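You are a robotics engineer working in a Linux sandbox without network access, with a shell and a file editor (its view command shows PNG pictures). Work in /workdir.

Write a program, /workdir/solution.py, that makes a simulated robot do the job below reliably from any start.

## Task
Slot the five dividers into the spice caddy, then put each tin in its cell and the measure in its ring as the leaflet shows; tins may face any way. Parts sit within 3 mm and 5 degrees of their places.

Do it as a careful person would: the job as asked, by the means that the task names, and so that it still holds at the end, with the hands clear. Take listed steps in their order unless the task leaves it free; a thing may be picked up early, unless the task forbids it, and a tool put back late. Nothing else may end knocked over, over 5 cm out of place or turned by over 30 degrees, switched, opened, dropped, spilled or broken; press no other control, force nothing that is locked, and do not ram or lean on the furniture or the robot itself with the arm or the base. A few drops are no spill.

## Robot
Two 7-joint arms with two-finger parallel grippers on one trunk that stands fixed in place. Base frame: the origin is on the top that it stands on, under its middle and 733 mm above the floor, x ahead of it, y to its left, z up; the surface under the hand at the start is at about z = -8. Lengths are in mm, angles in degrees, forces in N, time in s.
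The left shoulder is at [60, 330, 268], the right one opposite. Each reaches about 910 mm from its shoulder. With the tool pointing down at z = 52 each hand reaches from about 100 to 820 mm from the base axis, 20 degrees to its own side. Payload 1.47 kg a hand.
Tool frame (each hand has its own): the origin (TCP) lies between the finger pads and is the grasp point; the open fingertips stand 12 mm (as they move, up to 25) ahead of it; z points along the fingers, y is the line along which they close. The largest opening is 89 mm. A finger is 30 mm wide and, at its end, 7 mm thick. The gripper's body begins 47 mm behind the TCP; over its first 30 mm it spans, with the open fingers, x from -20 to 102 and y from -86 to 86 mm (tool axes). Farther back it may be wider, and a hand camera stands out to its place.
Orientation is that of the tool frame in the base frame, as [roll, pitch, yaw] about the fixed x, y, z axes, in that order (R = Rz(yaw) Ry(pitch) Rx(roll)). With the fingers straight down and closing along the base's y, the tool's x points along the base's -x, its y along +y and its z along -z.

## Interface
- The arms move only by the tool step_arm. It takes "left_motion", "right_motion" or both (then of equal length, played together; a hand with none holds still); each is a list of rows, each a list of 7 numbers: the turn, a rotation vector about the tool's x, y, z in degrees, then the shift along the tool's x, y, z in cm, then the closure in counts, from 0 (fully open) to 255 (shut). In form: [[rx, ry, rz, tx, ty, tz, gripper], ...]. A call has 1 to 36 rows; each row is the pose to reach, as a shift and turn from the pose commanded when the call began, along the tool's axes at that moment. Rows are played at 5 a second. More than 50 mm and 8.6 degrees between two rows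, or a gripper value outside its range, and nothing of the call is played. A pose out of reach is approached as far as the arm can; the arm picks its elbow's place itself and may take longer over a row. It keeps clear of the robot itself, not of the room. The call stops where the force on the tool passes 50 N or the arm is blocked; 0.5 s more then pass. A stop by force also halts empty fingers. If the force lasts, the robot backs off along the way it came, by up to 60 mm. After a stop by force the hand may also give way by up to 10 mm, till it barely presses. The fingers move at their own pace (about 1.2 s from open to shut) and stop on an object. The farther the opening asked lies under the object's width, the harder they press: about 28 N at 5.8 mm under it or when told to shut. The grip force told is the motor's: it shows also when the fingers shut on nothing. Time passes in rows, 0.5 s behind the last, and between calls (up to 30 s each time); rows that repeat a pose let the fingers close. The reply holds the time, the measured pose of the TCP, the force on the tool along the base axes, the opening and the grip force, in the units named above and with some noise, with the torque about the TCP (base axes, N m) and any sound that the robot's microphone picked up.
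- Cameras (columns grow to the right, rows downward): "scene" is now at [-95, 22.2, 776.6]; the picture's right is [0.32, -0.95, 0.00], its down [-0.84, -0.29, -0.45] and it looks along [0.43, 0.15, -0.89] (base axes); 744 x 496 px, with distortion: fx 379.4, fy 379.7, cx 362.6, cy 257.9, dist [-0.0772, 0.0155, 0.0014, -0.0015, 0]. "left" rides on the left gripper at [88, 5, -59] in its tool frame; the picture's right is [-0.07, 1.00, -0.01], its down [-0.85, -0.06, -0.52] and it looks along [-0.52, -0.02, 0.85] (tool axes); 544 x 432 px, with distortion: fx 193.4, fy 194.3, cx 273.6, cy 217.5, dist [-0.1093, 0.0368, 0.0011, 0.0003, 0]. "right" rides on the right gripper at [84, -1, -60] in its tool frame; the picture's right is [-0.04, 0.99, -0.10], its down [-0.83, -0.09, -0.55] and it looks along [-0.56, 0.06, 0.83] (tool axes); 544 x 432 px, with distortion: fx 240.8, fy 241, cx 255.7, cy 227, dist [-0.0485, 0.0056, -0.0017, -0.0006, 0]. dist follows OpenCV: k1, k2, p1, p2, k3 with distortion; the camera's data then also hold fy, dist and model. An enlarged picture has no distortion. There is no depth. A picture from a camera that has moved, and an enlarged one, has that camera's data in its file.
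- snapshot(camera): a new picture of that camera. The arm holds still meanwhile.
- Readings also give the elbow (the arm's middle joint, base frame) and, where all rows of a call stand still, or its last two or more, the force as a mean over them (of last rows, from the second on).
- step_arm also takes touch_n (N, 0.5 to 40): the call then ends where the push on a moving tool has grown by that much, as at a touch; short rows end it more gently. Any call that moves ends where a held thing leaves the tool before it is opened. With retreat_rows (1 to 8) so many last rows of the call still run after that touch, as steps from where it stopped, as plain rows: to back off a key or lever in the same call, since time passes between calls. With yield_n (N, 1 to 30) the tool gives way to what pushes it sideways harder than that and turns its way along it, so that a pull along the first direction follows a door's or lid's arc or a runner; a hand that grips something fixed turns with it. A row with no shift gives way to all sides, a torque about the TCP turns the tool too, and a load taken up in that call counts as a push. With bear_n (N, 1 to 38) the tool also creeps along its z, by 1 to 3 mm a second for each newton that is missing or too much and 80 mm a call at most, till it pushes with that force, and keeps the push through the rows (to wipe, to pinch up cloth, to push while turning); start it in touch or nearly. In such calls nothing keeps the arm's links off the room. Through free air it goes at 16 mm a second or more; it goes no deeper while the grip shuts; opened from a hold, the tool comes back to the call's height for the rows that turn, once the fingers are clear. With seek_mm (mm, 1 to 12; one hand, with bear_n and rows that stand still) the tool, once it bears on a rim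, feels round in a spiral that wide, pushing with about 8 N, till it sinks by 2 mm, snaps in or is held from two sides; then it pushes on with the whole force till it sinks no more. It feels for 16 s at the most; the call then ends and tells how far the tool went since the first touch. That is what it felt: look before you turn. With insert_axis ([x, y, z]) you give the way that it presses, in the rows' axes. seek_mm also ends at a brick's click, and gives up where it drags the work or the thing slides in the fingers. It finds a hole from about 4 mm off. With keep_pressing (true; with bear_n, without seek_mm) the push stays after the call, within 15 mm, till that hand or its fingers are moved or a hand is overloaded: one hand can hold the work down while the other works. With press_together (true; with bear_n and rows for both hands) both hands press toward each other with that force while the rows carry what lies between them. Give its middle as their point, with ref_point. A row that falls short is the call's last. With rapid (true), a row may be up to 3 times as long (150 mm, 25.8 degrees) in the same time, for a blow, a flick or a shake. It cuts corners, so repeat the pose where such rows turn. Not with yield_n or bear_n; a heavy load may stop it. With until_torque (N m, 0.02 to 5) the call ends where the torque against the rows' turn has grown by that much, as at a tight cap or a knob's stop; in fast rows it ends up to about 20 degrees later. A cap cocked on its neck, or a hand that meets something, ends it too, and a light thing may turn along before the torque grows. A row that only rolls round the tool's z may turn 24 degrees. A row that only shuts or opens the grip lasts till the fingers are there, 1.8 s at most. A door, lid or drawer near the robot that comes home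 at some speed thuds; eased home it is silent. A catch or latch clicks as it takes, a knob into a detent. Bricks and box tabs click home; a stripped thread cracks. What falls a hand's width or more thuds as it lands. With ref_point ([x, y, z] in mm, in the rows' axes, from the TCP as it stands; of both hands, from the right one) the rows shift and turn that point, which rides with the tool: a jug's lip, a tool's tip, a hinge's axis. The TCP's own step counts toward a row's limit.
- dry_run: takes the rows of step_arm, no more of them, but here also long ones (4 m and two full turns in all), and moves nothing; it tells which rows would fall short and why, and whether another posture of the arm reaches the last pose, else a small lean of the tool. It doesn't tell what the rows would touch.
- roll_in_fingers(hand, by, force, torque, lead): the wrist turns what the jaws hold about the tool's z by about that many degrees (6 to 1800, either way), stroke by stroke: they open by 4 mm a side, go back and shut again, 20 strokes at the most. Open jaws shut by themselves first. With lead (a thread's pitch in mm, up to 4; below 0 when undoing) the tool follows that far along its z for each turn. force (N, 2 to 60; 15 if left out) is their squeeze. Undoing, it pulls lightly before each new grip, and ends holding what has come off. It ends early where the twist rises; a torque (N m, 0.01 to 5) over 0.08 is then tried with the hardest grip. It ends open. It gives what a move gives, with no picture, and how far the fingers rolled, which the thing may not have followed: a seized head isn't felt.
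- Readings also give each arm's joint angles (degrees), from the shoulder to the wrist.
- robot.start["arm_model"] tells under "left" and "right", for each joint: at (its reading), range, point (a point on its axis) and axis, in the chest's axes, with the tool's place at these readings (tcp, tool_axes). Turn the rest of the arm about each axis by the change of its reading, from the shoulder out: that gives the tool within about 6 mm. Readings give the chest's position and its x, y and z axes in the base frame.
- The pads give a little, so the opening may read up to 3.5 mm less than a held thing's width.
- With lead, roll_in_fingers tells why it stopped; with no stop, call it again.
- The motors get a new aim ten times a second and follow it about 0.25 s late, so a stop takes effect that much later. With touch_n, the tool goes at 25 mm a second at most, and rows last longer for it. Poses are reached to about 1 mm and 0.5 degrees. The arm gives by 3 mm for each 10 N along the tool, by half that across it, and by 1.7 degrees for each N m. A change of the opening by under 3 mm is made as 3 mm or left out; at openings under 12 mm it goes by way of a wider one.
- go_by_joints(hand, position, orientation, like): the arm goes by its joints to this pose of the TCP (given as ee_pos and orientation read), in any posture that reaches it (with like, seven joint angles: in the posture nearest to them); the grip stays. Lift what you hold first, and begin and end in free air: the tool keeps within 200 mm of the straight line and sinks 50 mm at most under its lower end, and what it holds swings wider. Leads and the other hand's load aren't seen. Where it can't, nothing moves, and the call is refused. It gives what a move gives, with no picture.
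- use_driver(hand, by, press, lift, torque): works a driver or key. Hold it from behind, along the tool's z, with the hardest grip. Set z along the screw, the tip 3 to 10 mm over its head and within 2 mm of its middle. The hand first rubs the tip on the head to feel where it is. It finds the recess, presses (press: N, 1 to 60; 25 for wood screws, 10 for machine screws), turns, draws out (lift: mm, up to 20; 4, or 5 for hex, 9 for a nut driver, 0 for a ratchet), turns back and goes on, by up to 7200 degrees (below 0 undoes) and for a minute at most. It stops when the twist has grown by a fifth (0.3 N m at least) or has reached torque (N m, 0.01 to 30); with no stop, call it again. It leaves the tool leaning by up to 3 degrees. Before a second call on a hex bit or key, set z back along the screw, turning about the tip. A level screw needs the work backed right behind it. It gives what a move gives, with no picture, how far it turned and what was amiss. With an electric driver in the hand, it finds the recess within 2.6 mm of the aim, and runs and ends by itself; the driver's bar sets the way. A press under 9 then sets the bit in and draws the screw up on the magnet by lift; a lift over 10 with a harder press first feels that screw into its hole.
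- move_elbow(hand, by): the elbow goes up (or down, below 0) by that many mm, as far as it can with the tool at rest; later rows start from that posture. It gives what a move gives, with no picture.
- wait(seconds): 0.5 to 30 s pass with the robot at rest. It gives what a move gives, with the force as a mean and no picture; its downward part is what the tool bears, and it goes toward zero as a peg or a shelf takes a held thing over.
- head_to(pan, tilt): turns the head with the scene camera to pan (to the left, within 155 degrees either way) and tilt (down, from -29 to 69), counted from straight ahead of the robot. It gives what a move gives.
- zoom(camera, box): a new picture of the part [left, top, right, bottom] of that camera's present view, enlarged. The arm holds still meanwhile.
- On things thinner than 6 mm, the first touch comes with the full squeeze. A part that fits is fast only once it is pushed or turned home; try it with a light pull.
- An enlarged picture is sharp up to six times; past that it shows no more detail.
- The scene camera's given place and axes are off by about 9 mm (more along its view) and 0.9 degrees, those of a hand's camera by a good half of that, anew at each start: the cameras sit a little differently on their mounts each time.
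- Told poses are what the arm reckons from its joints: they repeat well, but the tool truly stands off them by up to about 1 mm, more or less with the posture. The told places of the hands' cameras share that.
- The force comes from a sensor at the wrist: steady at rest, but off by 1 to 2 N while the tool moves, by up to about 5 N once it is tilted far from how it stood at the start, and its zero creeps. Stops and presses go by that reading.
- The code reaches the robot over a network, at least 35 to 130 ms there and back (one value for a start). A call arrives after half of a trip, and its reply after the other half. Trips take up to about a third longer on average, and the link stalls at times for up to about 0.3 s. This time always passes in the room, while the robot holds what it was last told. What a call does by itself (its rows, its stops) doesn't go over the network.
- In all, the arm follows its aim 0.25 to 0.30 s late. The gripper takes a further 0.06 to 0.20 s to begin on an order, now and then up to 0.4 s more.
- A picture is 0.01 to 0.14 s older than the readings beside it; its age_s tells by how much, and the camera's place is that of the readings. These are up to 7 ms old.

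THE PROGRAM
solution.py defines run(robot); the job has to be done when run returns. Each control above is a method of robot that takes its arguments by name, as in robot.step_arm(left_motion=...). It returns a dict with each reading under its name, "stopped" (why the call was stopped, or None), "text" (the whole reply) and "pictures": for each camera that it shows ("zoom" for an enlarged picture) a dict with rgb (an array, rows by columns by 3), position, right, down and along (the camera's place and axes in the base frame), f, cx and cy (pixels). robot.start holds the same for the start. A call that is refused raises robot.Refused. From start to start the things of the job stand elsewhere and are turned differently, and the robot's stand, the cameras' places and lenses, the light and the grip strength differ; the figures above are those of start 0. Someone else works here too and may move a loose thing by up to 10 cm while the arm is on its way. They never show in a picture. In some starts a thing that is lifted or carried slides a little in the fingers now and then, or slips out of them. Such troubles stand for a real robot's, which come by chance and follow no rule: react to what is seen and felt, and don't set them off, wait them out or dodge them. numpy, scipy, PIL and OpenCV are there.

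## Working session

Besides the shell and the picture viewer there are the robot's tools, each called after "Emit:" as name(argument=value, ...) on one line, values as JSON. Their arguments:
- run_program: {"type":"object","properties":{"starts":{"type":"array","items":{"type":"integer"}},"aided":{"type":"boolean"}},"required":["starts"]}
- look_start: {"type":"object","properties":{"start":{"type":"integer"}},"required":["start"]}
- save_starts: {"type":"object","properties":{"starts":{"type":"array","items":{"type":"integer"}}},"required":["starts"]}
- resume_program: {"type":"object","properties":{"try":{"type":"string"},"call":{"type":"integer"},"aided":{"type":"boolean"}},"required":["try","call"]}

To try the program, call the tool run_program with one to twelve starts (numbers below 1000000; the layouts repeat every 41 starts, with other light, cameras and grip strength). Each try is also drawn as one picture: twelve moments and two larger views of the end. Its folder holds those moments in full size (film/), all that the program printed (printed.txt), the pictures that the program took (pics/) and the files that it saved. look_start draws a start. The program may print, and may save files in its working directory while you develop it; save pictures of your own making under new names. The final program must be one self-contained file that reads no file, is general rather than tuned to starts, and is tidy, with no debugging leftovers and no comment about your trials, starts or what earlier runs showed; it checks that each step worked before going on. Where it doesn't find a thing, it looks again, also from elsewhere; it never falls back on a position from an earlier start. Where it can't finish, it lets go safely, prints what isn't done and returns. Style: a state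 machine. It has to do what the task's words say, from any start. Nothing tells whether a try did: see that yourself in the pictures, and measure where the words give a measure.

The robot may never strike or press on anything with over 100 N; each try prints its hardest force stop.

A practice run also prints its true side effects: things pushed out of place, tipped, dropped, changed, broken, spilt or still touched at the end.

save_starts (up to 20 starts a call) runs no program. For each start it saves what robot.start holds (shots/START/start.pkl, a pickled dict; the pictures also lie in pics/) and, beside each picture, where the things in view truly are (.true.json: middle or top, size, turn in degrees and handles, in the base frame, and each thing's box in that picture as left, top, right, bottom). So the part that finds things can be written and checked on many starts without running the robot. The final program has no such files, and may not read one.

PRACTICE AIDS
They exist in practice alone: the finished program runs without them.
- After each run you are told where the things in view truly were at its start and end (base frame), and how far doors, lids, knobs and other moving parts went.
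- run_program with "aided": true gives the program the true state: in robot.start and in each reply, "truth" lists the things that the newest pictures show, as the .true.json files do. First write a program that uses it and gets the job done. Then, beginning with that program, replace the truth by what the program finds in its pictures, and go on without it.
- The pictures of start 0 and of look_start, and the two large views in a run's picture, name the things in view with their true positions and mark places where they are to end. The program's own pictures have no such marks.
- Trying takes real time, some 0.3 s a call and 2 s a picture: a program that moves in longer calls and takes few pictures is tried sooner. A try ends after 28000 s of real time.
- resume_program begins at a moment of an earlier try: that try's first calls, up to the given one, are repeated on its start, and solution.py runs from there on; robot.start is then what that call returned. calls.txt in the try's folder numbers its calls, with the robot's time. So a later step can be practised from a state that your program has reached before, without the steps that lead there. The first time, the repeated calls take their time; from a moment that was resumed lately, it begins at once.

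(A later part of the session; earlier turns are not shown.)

View /tmp/m.png

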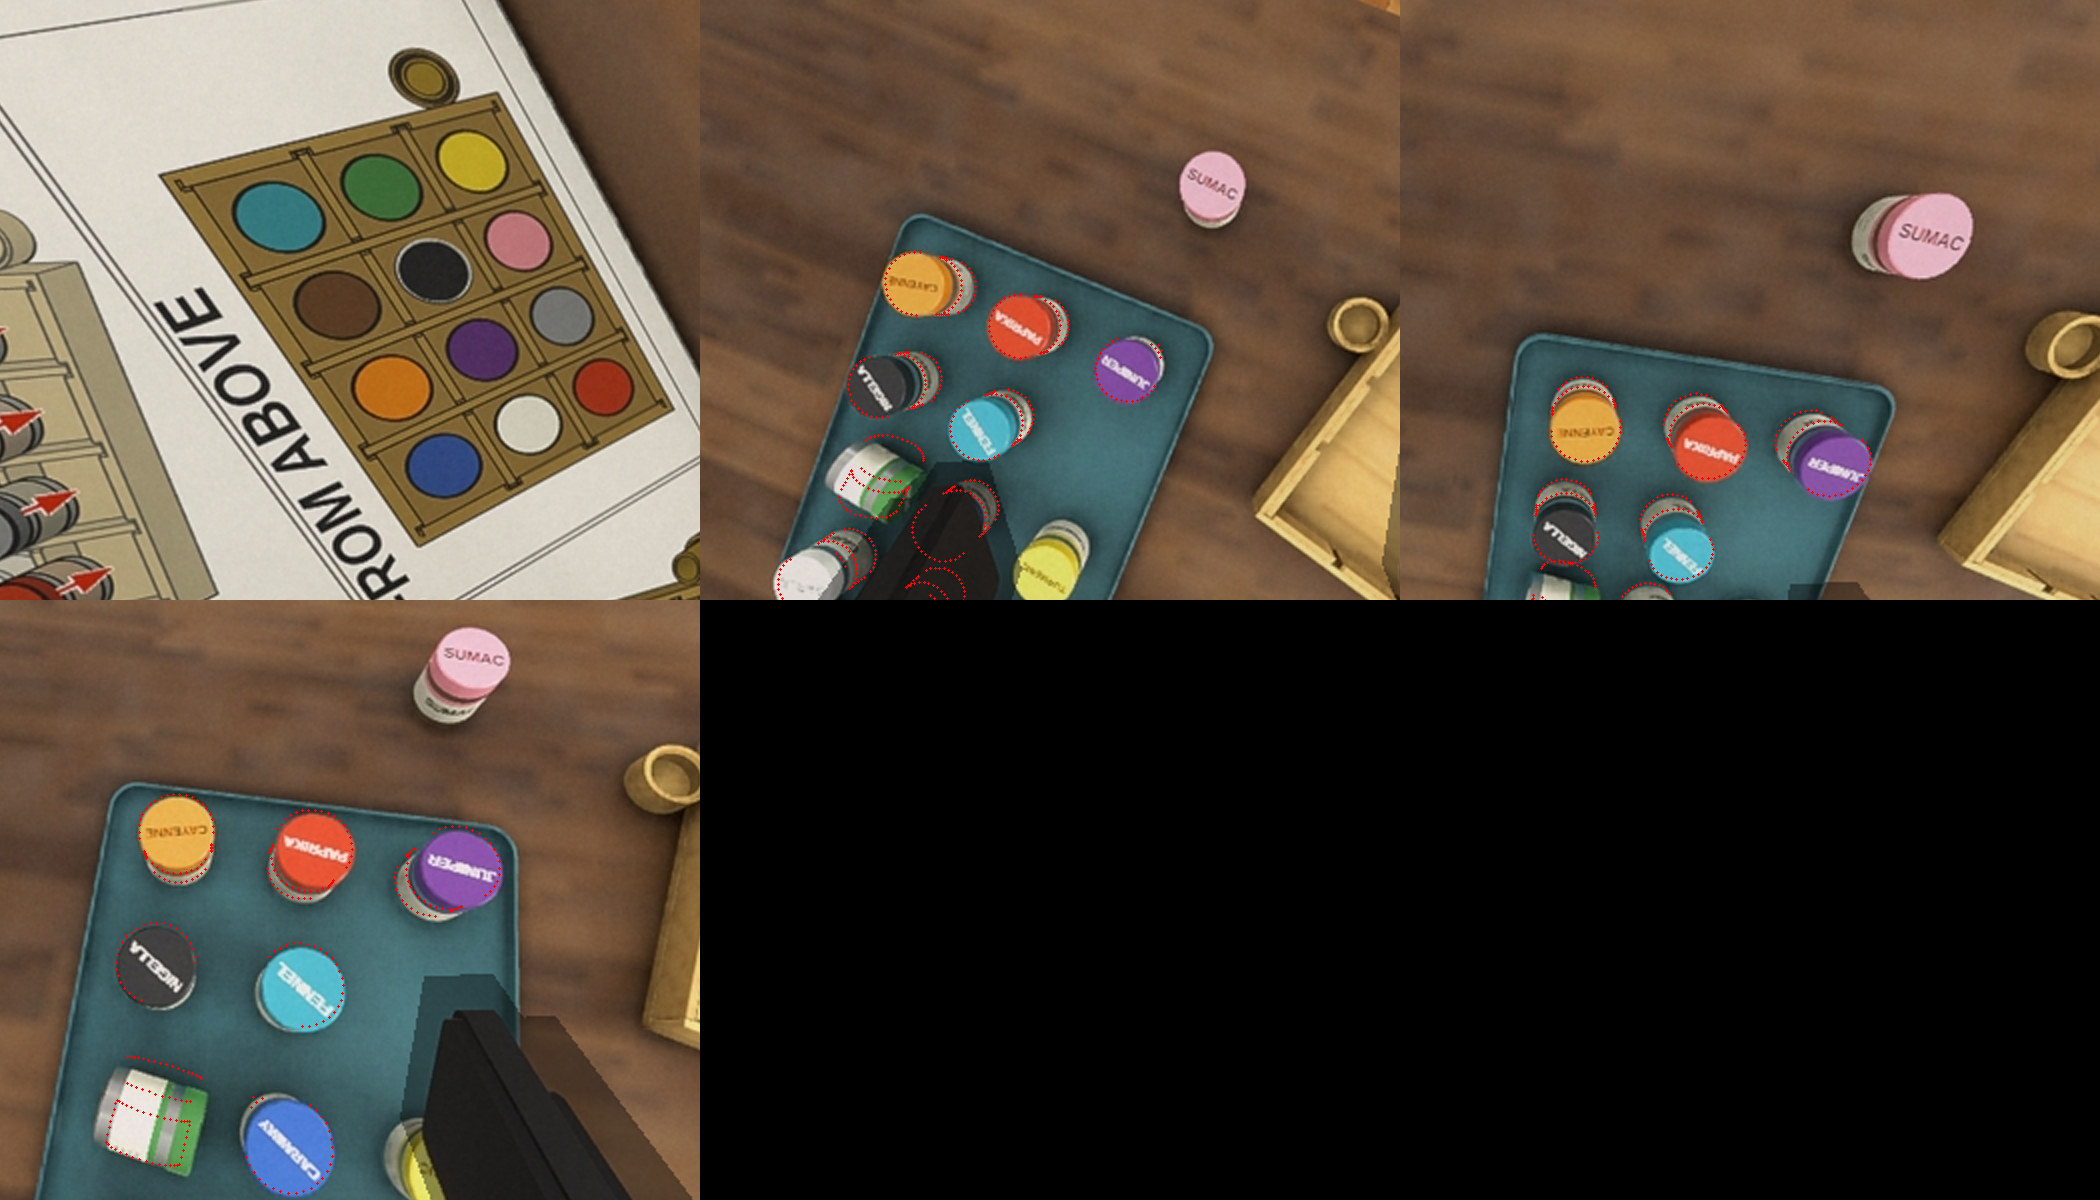

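```bash
cd /workdir && wc -l src/*.py && cat src/10_geometry.py src/20_view.py src/25_things.py
```

```text
  135 src/10_geometry.py
  118 src/20_view.py
  378 src/25_things.py
  352 src/30_arm.py
  219 src/40_finding.py
  230 src/50_room.py
  127 src/60_planning.py
  113 src/70_looking.py
  361 src/80_job.py
 2033 total
"""Assembles the spice caddy: five dividers, then twelve tins, then the measure.

Lengths are in mm and angles in degrees, in the robot's base frame. A tool pose is
[x, y, z, yaw, tilt, roll]: yaw is the bearing of the hand's camera side, tilt swings
the fingers toward that side, and roll swings them along their closing line.
"""
import copy
import itertools
from collections import namedtuple

import cv2
import numpy as np
from scipy import ndimage
from scipy.optimize import least_squares, linear_sum_assignment
from scipy.spatial import cKDTree
from scipy.spatial.transform import Rotation

UP = np.array([0.0, 0.0, 1.0])


class Trouble(Exception):
    """A step did not work; the state machine decides what to try next."""


# ---------------------------------------------------------------- geometry

def wrap(angle, period=360.0):
    return (angle + period / 2) % period - period / 2


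def heading(yaw):
    a = np.radians(yaw)
    return np.stack([np.cos(a), np.sin(a), np.zeros_like(a)], -1)


def bearing(v):
    v = np.asarray(v)
    return np.degrees(np.arctan2(v[..., 1], v[..., 0]))


def norm(v):
    return np.linalg.norm(v, axis=-1)


def unit(v):
    return v / np.maximum(norm(v), 1e-9)[..., None]


def apart(a, b):
    """Distance as seen from above."""
    return norm(np.asarray(a)[..., :2] - np.asarray(b)[..., :2])


def at_height(point, z):
    moved = np.array(point, float)
    moved[..., 2] = z
    return moved


def turn_by(vector):
    """The rotation matrix for a rotation vector."""
    return cv2.Rodrigues(np.radians(np.asarray(vector, float)))[0]


def make_pose(point, yaw, tilt=0.0, roll=0.0):
    return np.array([*point[:3], yaw, tilt, roll], float)


def shifted(pose, by):
    return pose + np.r_[by, 0.0, 0.0, 0.0]


def axes_of(pose):
    """The tool's axes as columns, for one pose or many."""
    angles = np.asarray(pose)[..., 3:] * [1, -1, 1] + [0, 0, 180]
    return Rotation.from_euler("ZYX", angles, degrees=True).as_matrix()


def pose_from(point, axes):
    """The pose, or the poses, of a tool with these axes."""
    tilt = np.degrees(np.arcsin(np.clip(axes[..., 2, 0], -1, 1)))
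    roll = np.degrees(np.arctan2(-axes[..., 2, 1], -axes[..., 2, 2]))
    return np.concatenate([point, np.stack([bearing(axes[..., 0]), tilt, roll], -1)], -1)


def to_segment(points, a, b):
    """Distance of points from the segment a-b."""
    along = b - a
    t = np.clip((points - a) @ along / max(along @ along, 1e-9), 0, 1)
    return norm(points - a - t[..., None] * along)


def across(axis):
    """Two unit vectors square to the axis and to each other."""
    first = unit(np.cross(axis, [1.0, 0, 0] if abs(axis[0]) < 0.7 else [0, 1.0, 0]))
    return first, np.cross(axis, first)


def spokes(count, axis=UP):
    a = np.linspace(0, 2 * np.pi, count, endpoint=False)[:, None]
    first, second = across(axis)
    return np.cos(a) * first + np.sin(a) * second


class Patch:
    """A rectangular grid of points in a plane, round a middle."""

    def __init__(self, middle, half, step, u=(1.0, 0, 0), v=(0, 1.0, 0)):
        self.middle, self.step = np.array(middle, float), step
        self.u, self.v = np.array(u), np.array(v)
        self.half = np.round(np.broadcast_to(half, 2) / step).astype(int)
        self.points = self.at(*np.meshgrid(*(np.arange(2 * n + 1) for n in self.half)))

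    def at(self, column, row):
        a = (np.asarray(column) - self.half[0])[..., None] * self.step
        b = (np.asarray(row) - self.half[1])[..., None] * self.step
        return self.middle + a * self.u + b * self.v


def peaks(score, radius, least):
    """Local maxima as (score, column, row), the best first."""
    rows, columns = np.nonzero((score >= ndimage.maximum_filter(score, int(2 * radius + 1))) & (score > least))
    return sorted(zip(score[rows, columns], columns, rows), reverse=True)


def slide(image, columns, rows):
    """The image as read at an offset from each pixel."""
    matrix = np.float32([[1, 0, -columns], [0, 1, -rows]])
    return cv2.warpAffine(image, matrix, image.shape[1::-1], flags=cv2.INTER_LINEAR)


def blur(image, sigma):
    return cv2.GaussianBlur(image, (0, 0), sigma)


# ---------------------------------------------------------------- pictures

class View:
    """A picture, with the camera that took it and the part of it that the hand leaves free."""

    def __init__(self, picture, mount=None, tint=1.0):
        self.rgb, self.tint = np.asarray(picture["rgb"], np.float32), tint
        self.told_place = np.array(picture["position"], float)
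        told = np.array([picture["right"], picture["down"], picture["along"]], float).T
        self.told_axes = Rotation.from_matrix(told).as_matrix()
        self.focal = np.array([picture["f"], picture.get("fy", picture["f"])], float)
        self.centre = np.array([picture["cx"], picture["cy"]], float)
        self.distortion = np.array(picture.get("dist", np.zeros(5)), float)
        self.free = np.zeros(self.rgb.shape[:2], np.uint8)
        self.free[4:-4, 4:-4] = 1
        self.remount(np.zeros(6) if mount is None else mount)

    def remount(self, mount):
        """Corrects the told camera by a shift and a turn in its own axes."""
        self.mount = mount
        self.place = self.told_place + self.told_axes @ mount[:3]
        self.axes = self.told_axes @ turn_by(mount[3:])

    def project(self, points):
        local = (np.asarray(points) - self.place) @ self.axes
        depth = np.maximum(local[..., 2], 1e-3)
        x, y = local[..., 0] / depth, local[..., 1] / depth
        shrink = np.minimum(1.0, 3.0 / np.maximum(np.hypot(x, y), 1e-9))
        x, y = x * shrink, y * shrink
        k1, k2, p1, p2, k3 = self.distortion
        r = x * x + y * y
        radial = 1 + r * (k1 + r * (k2 + r * k3))
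        bent = [x * radial + 2 * p1 * x * y + p2 * (r + 2 * x * x),
                y * radial + 2 * p2 * x * y + p1 * (r + 2 * y * y)]
        return np.stack(bent, -1) * self.focal + self.centre

    def hide(self, corners):
        hull = cv2.convexHull(np.round(self.project(corners)).astype(np.int32))
        cv2.fillConvexPoly(self.free, hull, 0)

    def without(self, things):
        """A copy in which whatever these things cover is masked."""
        other = copy.copy(self)
        other.free = self.free.copy()
        for thing in things:
            other.hide((thing.surface()[:, None] + 2 * spokes(4)).reshape(-1, 3))
        return other

    def sample(self, points):
        """The colours at points in space, and which of them are in plain sight."""
        pixels = self.project(points).astype(np.float32)
        shape = pixels.shape[:-1]
        pixels = pixels.reshape(shape[0], -1, 2)
        colours = cv2.remap(self.rgb, pixels, None, cv2.INTER_LINEAR, borderMode=cv2.BORDER_REPLICATE)
        seen = cv2.remap(self.free, pixels, None, cv2.INTER_NEAREST)
        return colours.reshape(*shape, 3), seen.reshape(shape) > 0

    def grain(self, point):
        """What a pixel spans at that point."""
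        return max((point - self.place) @ self.axes[:, 2], 1.0) / self.focal[0]


def lightness(rgb):
    return np.log(rgb.mean(-1) + 12)


def warm_lightness(rgb):
    """Lightness that favours wood over grey."""
    return np.log(np.maximum(rgb @ np.float32([0.7, 0.6, -0.3]), 0) + 20)


def log_colour(rgb):
    return np.log(rgb + 25)


class Edges:
    """The steps that a picture shows next to the points of an outline.

    With a tone function, a step is a fall of that tone along the outward normal;
    without, it is any change of colour.
    """

    def __init__(self, view, points, normals, tangents, shown, reach, tone=None, least=0.08):
        self.view = view
        pixels = view.project(points)
        run = unit(view.project(points + 0.5 * tangents) - pixels)
        outward = (view.project(points + 0.5 * normals) - pixels) * 2
        side = np.stack([-run[:, 1], run[:, 0]], -1)
        stretch = np.sum(side * outward, -1)
        self.side = side * np.where(stretch < 0, -1, 1)[:, None]
        self.grain = np.maximum((points - view.place) @ view.axes[:, 2], 1.0) / view.focal[0]
        window = np.clip(reach * np.maximum(np.abs(stretch), 0.5 / self.grain), 2.0, 60.0)
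        offsets = np.arange(-np.ceil(window.max()) - 3, np.ceil(window.max()) + 3.1, 0.5)
        grid = (pixels[:, None, None] + offsets[:, None, None] * self.side[:, None, None]
                + np.arange(-2, 3)[:, None] * run[:, None, None]).astype(np.float32)
        grid = grid.reshape(len(points), -1, 2)
        colours = cv2.remap(view.rgb, grid, None, cv2.INTER_LINEAR).reshape(len(points), -1, 5, 3).mean(2)
        free = cv2.remap(view.free, grid, None, cv2.INTER_NEAREST).reshape(len(points), -1, 5).min(2)
        if tone:
            step = -ndimage.gaussian_filter1d(tone(colours), 1.6, axis=1, order=1) * 6
        else:
            step = norm(ndimage.gaussian_filter1d(log_colour(colours), 1.6, axis=1, order=1)) * 4
        step *= ndimage.minimum_filter1d(free, 9, axis=1)
        weight = np.clip(1 - 0.5 * (offsets / window[:, None]) ** 2, 0, 1) * (np.abs(offsets) <= window[:, None])
        rows = np.arange(len(points))[:, None]
        merit = step * weight * (step > least) * (step >= ndimage.maximum_filter1d(step, 3, axis=1))
        best = np.clip(np.argmax(merit, 1), 4, len(offsets) - 5)[:, None]
        near = best + np.arange(-4, 5)
        mass = norm(ndimage.gaussian_filter1d(colours, 1.0, axis=1, order=1))[rows, near] ** 2 + 1e-9
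        self.pixels = pixels + (np.sum(mass * offsets[near], 1) / mass.sum(1))[:, None] * self.side
        self.in_sight = shown & (free[:, len(offsets) // 2 - 4:len(offsets) // 2 + 5].min(1) > 0)
        self.found = self.in_sight & (merit.max(1) > 0)

    def misses(self, points):
        """How far the outline's points lie from their steps, in mm."""
        return (np.sum((self.view.project(points) - self.pixels) * self.side, -1) * self.grain)[self.found]


# ---------------------------------------------------------------- things

def box_surface(low, high, step):
    ticks = [np.linspace(a, b, int(np.ceil((b - a) / step)) + 1) for a, b in zip(low, high)]
    grid = np.stack(np.meshgrid(*ticks), -1).reshape(-1, 3)
    return grid[np.any((grid == low) | (grid == high), 1)]


def straight_edge(a, b, normal, shown, count):
    a, b = np.array(a, float), np.array(b, float)
    return (np.linspace(a, b, count), np.tile(normal, (count, 1)), np.tile(unit(b - a), (count, 1)),
            np.full(count, shown))


class Thing:
    """A rigid thing. Its shape is given in its own axes at nominal size."""
    tone = None

    def __init__(self, place, axes, scale):
        self.place, self.axes, self.scale = np.array(place, float), axes, scale

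    @property
    def yaw(self):
        return bearing(self.axes[:, 0])

    def world(self, points):
        return self.place + np.asarray(points) @ self.axes.T * self.scale

    def local(self, points):
        return (np.asarray(points) - self.place) @ self.axes / self.scale

    def put(self, place, axes):
        other = copy.copy(self)
        other.place, other.axes = place, axes
        return other

    def nudged(self, change):
        """A copy that is shifted along, and turned about, its own axes, and grown by a percentage."""
        other = self.put(self.place + self.axes @ change[:3], self.axes @ turn_by(change[3:6]))
        other.scale = self.scale * (1 + change[6] / 100)
        return other

    def edges_in(self, view, reach):
        points, normals, tangents, shown = map(np.concatenate, zip(*self.outline(self.local(view.place))))
        return points, Edges(view, self.world(points), normals @ self.axes.T, tangents @ self.axes.T,
                             shown, reach, type(self).tone)

    def fitted(self, views, spread, reaches):
        """The thing moved so that its outline fits the pictures, and the share of it that does.

        spread tells how far each figure of nudged() may stray. Six more entries let the
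        camera's mount vary too; the views then keep the corrected mount.
        """
        spread = np.r_[spread, np.zeros(13 - len(spread))]
        free, mounts = spread > 0, [view.mount for view in views]

        def varied(values):
            change = np.zeros(13)
            change[free] = values
            if free[7:].any():
                for view, mount in zip(views, mounts):
                    view.remount(mount + change[7:])
            return self.nudged(change)

        def misses(values):
            thing = varied(values)
            return np.concatenate([edges.misses(thing.world(points)) for points, edges in matches])

        def cost(values):
            miss = misses(values) / max(0.25, reach / 6)
            return np.r_[np.sign(miss) * np.sqrt(np.log1p(miss * miss)), values / spread[free]]

        best = np.zeros(free.sum())
        for reach in reaches:
            matches = [varied(best).edges_in(view, reach) for view in views]
            if sum(edges.found.sum() for _, edges in matches) < 8:
                return self, 0.0
            best = least_squares(cost, best, max_nfev=15).x
        grain = np.concatenate([edges.grain[edges.found] for _, edges in matches])
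        good = np.sum(np.abs(misses(best)) < np.maximum(reaches[-1] / 2, 0.9 * grain))
        return varied(best), good / max(sum(edges.in_sight.sum() for _, edges in matches), 20)


class Caddy(Thing):
    """Its origin is the middle of its rim; the ring is at the +x end, on the -y side."""
    tone = warm_lightness
    HALF_X, HALF_Y, HEIGHT, DEPTH = 130.0, 100.0, 38.0, 28.0
    RING, RING_RADIUS = np.array([149.0, -60.0, -15.5]), 20.0
    CELLS = np.array([(x, y, 0.0) for y in (60, 0, -60) for x in (-90, -30, 30, 90)])

    def outline(self, eye):
        x, y = self.HALF_X, self.HALF_Y
        for s in (1, -1):
            yield straight_edge((s * x, 6 - y, 0), (s * x, y - 6, 0), (s, 0, 0), s * eye[0] < x, 32)
            yield straight_edge((6 - x, s * y, 0), (x - 6, s * y, 0), (0, s, 0), s * eye[1] < y, 40)

    def count_by_side(self, points):
        """How many of these points of its outline lie on its ends, and how many on its long sides."""
        ends = np.sum(np.abs(points[:, 0]) == self.HALF_X)
        return ends, len(points) - ends

    def sides_in_sight(self, view):
        points, normals, _, shown = map(np.concatenate, zip(*self.outline(self.local(view.place))))
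        free = view.sample(self.world([points + 2 * normals, points - 2 * normals]))[1].all(0)
        return self.count_by_side(points[shown & free])

    def sides_borne_out(self, view):
        points, edges = self.edges_in(view, 1.5)
        return self.count_by_side(points[edges.found][np.abs(edges.misses(self.world(points))) < 1])

    def corners(self, margin=0.0):
        return self.world(box_corners(np.array([(-130, -100, -self.HEIGHT), (130, 100, 0)]), margin))

    def covers(self, point, margin=0.0):
        return bool(np.all(np.abs(self.local(point)[:2]) < np.array([self.HALF_X, self.HALF_Y]) + margin))

    def surface(self):
        x, y = self.HALF_X, self.HALF_Y
        rims = [box_surface((k - x, k - y, -20), (x - k, y - k, 20), 5) for k in (0, 10)]
        return self.world(np.concatenate([rim[rim[:, 2] == 0] for rim in rims]
                                         + [self.RING + self.RING_RADIUS * spokes(24)]))


class Leaflet(Thing):
    """A sheet that leans back on a stand. The origin is the middle of its foot; x is its right."""
    tone = lightness
    HALF, LENGTH = 210.0, 297.0
    SLOPE, FACING = np.array([0, 0.5, 0.866]), np.array([0, -0.866, 0.5])

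    def sheet(self, middle, half, step):
        """A patch on the sheet, upright as it is read."""
        return Patch(self.world([middle[0], 0, 0] + middle[1] * self.SLOPE), half, step,
                     self.axes[:, 0] * self.scale, -self.axes @ self.SLOPE * self.scale)

    def faces(self, view):
        return unit(self.local(view.place) - 100 * self.SLOPE) @ self.FACING > 0.25

    def outline(self, eye):
        shown = eye @ self.FACING > 0
        yield straight_edge((5 - self.HALF, 0, 0), (self.HALF - 5, 0, 0), -self.SLOPE, shown, 30)
        for s in (1, -1):
            foot = np.array([s * self.HALF, 0, 0])
            yield straight_edge(foot + 5 * self.SLOPE, foot + 290 * self.SLOPE, (s, 0, 0), shown, 30)

    def surface(self):
        return self.sheet((0, self.LENGTH / 2), (self.HALF, self.LENGTH / 2), 10).points.reshape(-1, 3)


class Part(Thing):
    """A thing that goes into the caddy. Its origin is the middle of its top.

    SPINS are the turns about its z that leave it as it was. To come and go, the fingers
    open by SLACK on each side of it.
    """
    name, HEIGHT, WIDTH, SPINS, SLACK = "", 0.0, 0.0, (), 4.0
    colour = None

    @property
    def middle(self):
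        return self.world(-UP * self.HEIGHT / 2)

    @property
    def lean(self):
        return np.degrees(np.arccos(np.clip(self.axes[2, 2], -1, 1)))

    @property
    def opening(self):
        return self.WIDTH * self.scale + 2 * self.SLACK

    def overlaps(self, other):
        return np.min(norm(self.core()[:, None] - other.core())) < 0.4 * (self.WIDTH + other.WIDTH)

    def held(self, tilt, depth, offset=0.0):
        """The part in the frame of a tool that grips it at that tilt, so deep and so far off its middle.

        The part's x points from its middle toward the grip.
        """
        axes = axes_of(make_pose(np.zeros(3), 180 * (offset < 0), tilt)).T
        pads = (tip_lead(self.WIDTH * self.scale) - 6) * UP
        return self.put(pads - axes @ [abs(offset), 0, 6 - depth + min(abs(tilt), 30) / 10], axes)

    def tool_poses(self, hold, spins):
        """Where a tool stands that has this hold on the part, for each of the spins."""
        axes = self.axes @ Rotation.from_rotvec(np.outer(spins, UP), degrees=True).as_matrix() @ hold.axes.T
        return pose_from(self.place - axes @ hold.place, axes)

    def spun_like(self, other):
        """The part with the spin that brings its x nearest to the other's."""
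        turns = [self.axes @ turn_by(spin * UP) for spin in self.SPINS]
        return self.put(self.place, max(turns, key=lambda axes: axes[:, 0] @ other.axes[:, 0]))


class Divider(Part):
    """Its length lies along x."""
    tone = warm_lightness
    HEIGHT, WIDTH, SPINS, SLACK = 28.0, 6.0, (0, 180), 3.2
    HALF, BEVEL, GRIP_OFFSETS = 0.0, 0.0, ()

    def core(self):
        return self.world(np.linspace(-self.HALF, self.HALF, 50)[:, None] * [1, 0, 0] - UP * self.HEIGHT / 2)

    def holds(self):
        """The ways to hold it, with their costs."""
        for tilt, depth, offset in itertools.product((0, 12, -12, 24, -24, 36), (17, 7), self.GRIP_OFFSETS):
            yield abs(tilt) / 8 + (17 - depth) / 3 + abs(offset) / 20, self.held(tilt, depth, offset * self.scale)

    def located(self, views):
        """Fits it where it is thought to be. A fit counts only if the pictures show an end of it."""
        part, share = self.fitted(views, [8, 4, 1.5, 0, 0.5, 3], (6, 4, 3))
        matches = [part.edges_in(view, 2) for view in views]
        ends = sum(np.sum(edges.found[np.abs(points[:, 0]) == self.HALF]) for points, edges in matches)
        return part, share * (ends >= 3)

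    def outline(self, eye):
        x, y, z = self.HALF, self.WIDTH / 2, self.HEIGHT
        for s, t in itertools.product((1, -1), repeat=2):
            level = z * (t - 1) / 2
            top, face, end = t * (eye[2] - level) > 0, s * eye[1] > y, t * eye[0] > x
            yield straight_edge((5 - x, s * y, level), (x - 5, s * y, level), (0, s, t), top != face, 30)
            yield straight_edge((t * x, s * y, -6), (t * x, s * y, 6 - z), (t, s, 0),
                                face != end and abs(eye[1]) > 0.3 * abs(eye[2]), 4)
            level = min(level, -self.BEVEL)
            yield straight_edge((s * x, -0.5, level), (s * x, 0.5, level), (s, 0, t), top != (s * eye[0] > x), 4)

    def surface(self):
        corner = np.array([self.HALF, self.WIDTH / 2, 0])
        return self.world(box_surface(-corner - self.HEIGHT * UP, corner, 6))


class LongDivider(Divider):
    name, HALF, BEVEL, GRIP_OFFSETS = "long divider", 124.5, 2.0, (0, 30, -30, 80, -80)


class ShortDivider(Divider):
    name, HALF, GRIP_OFFSETS = "short divider", 94.5, (0, 8, -8, 54, -54, 62, -62)


def lying_toward(yaw):
    return turn_by(UP * yaw) @ turn_by([0, 90, 0])


class Cylinder(Part):
    SPINS, GRIP_DEPTH = np.arange(0, 360, 7.5), 17.0

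    def core(self):
        return self.middle[None]

    def holds(self):
        """The ways to hold it, with their costs: by its top, or from the side by its middle."""
        for tilt in (0, 12, -12, 24, -24, 36, -36, 46, -46, 56, 66):
            yield abs(tilt) / 8, self.held(tilt, self.GRIP_DEPTH)
        for side, tilt in itertools.product((90, -90) if self.lean > 45 else (), (0, 15, -15, 30)):
            yield abs(tilt) / 8, self.held(side + tilt, self.HEIGHT / 2 + 6)

    def located(self, views):
        """Fits it where it is thought to be. It keeps its height and stands upright unless it clearly doesn't."""
        spread, reaches = [5, 5, 2, 8, 8], (6, 3, 1.6)
        fits = [self.fitted(views, spread, reaches)]
        if self.lean < 45:
            upright, share = self.put(self.place, np.eye(3)).fitted(views, [5, 5, 0.3], reaches)
            if share < 0.8:
                fits += [upright.fitted(views, spread[:3], reaches)]
                fits += [upright.nudged(np.r_[0, 0, 0, tip, 0]).fitted(views, spread, reaches) for tip in 13 * spokes(6)]
            fits = [(upright, share)] + [fit for fit in fits if not 0 < fit[0].lean < 4 and fit[1] > share + 0.06]
        return max(fits, key=lambda fit: fit[1])

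    def located_in_hand(self, view):
        """Fits it as it hangs under the camera; if it has slid in the fingers, from several guesses."""
        spread, reaches = [1.5, 1, 2, 0, 0.7], (3, 1.6)
        fits = [self.fitted([view], spread, reaches)]
        if fits[0][1] < 0.8:
            for x, z, pitch in itertools.product((0, 5, -5), (0, -5, -10), (0, 8, -8)):
                part, share = self.nudged(np.array([x, 0, z, 0, pitch, 0, 0])).fitted([view], [3, 1, 3, 0, 4], reaches)
                fits.append((part, share - 0.1))
        return max(fits, key=lambda fit: fit[1])

    @staticmethod
    def circle(eye, radius, z, shown, sense=1):
        """shown(facing) picks the points by how squarely the wall below them faces the eye."""
        normals = spokes(36)
        points = radius * normals + z * UP
        facing = np.sum(unit(eye - points) * normals, 1)
        return points, sense * normals, np.cross(UP, normals), shown(facing)

    @staticmethod
    def flanks(eye, radius, top, bottom):
        off = norm(eye[:2])
        for s in (1, -1):
            normal = heading(bearing(eye) + s * np.degrees(np.arccos(min(radius / off, 1))))
            yield straight_edge(radius * normal + top * UP, radius * normal + bottom * UP, normal,
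                                off > radius + 0.2 * abs(eye[2]), 6)

    def surface(self):
        rings = [self.WIDTH / 2 * spokes(32) - depth * UP for depth in np.linspace(0, self.HEIGHT, 9)]
        return self.world(np.concatenate(rings + [self.WIDTH / 4 * spokes(8)]))


class Tin(Cylinder):
    name, HEIGHT, WIDTH, WALL_DEPTH, LABEL = "tin", 56.0, 44.5, 35.0, (24.3, 47.3)

    @staticmethod
    def wall_tone(colours):
        return colours.min(-1) / 200

    def outline(self, eye):
        yield self.circle(eye, self.WIDTH / 2, -1, lambda facing: facing * np.sign(eye[2]) < 0.02)
        yield self.circle(eye, self.WIDTH / 2, -13.6, lambda facing: facing > norm(eye) / 800)
        for depth in self.LABEL:
            yield self.circle(eye, self.WIDTH / 2 - 0.45, -depth, lambda facing: facing > 0.12)
        yield from self.flanks(eye, self.WIDTH / 2 - 0.45, -27, -44)

    def lid(self):
        grid = Patch(np.zeros(3), 18, 0.5).points
        return self.world(grid[norm(grid) < 18])

    def lid_colour(self, view):
        """The lid's colour in a picture, or None if it isn't in sight.

        Its lightness is judged by its lettering, which is white on dark lids and dark on light ones.
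        """
        colours, seen = view.sample(self.lid())
        if seen.mean() < 0.8 or unit(self.local(view.place))[2] < 0.3:
            return None
        colours = colours[seen] / view.tint
        low, middle, high = np.percentile(colours.mean(1), [3, 50, 97])
        white = np.percentile(colours.max(1), 97) * (1 + 0.25 * (high - middle) / (high - low + 1))
        return np.median(colours, 0) * 240 / white


class Measure(Cylinder):
    name, HEIGHT, WIDTH, WALL_DEPTH, BORE = "measure", 40.0, 28.0, 20.0, 22.0
    GRIP_DEPTH = 14.0

    @staticmethod
    def wall_tone(colours):
        return 1.5 * (colours[..., 1] - colours[..., 2]) / (colours[..., 1] + 10)

    def outline(self, eye):
        yield self.circle(eye, self.WIDTH / 2, 0, lambda facing: (facing > 0) | (eye[2] > 0))
        yield self.circle(eye, self.BORE / 2, 0, lambda facing: np.full(36, unit(eye)[2] > 0.4), -1)
        yield self.circle(eye, self.WIDTH / 2, 1.5 - self.HEIGHT, lambda facing: facing > 0.3)
        yield from self.flanks(eye, self.WIDTH / 2, -8, 5 - self.HEIGHT)


class Seat:
    """A place in the caddy that a step of the leaflet fills. foot is the spot on which the part stands."""

    def __init__(self, step, name, kind, foot, yaw=0.0, colour=None):
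        self.step, self.name, self.kind, self.colour = step, name, kind, colour
        self.foot, self.yaw = at_height([*foot[:2], 0], -Caddy.DEPTH), yaw
        self.filled = False

    def part(self, caddy):
        top = caddy.world(self.foot + self.kind.HEIGHT * UP)
        return self.kind(top, caddy.axes @ turn_by(self.yaw * UP), caddy.scale)


class Spot:
    """A level place outside the caddy, where a cylinder can stand, or lie toward some yaw, for a while."""

    def __init__(self, kind, foot, yaw=None):
        self.kind, self.foot, self.yaw = kind, foot, yaw

    def part(self, caddy):
        if self.yaw is None:
            return self.kind(self.foot + self.kind.HEIGHT * caddy.scale * UP, np.eye(3), caddy.scale)
        top = self.foot + (self.kind.WIDTH * UP + self.kind.HEIGHT * heading(self.yaw)) * caddy.scale / 2
        return self.kind(top, lying_toward(self.yaw), caddy.scale)


def list_seats(colours):
    return ([Seat(1, f"long divider {i + 1}", LongDivider, (0, y)) for i, y in enumerate((30, -30))]
            + [Seat(2, f"short divider {i + 1}", ShortDivider, (x, 0), 90) for i, x in enumerate((-60, 0, 60))]
            + [Seat(3 + i // 4, f"tin {i % 4 + 1} of row {i // 4 + 1}", Tin, cell, colour=colour)
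               for i, (cell, colour) in enumerate(zip(Caddy.CELLS, colours))]
            + [Seat(6, "measure", Measure, Caddy.RING)])
```

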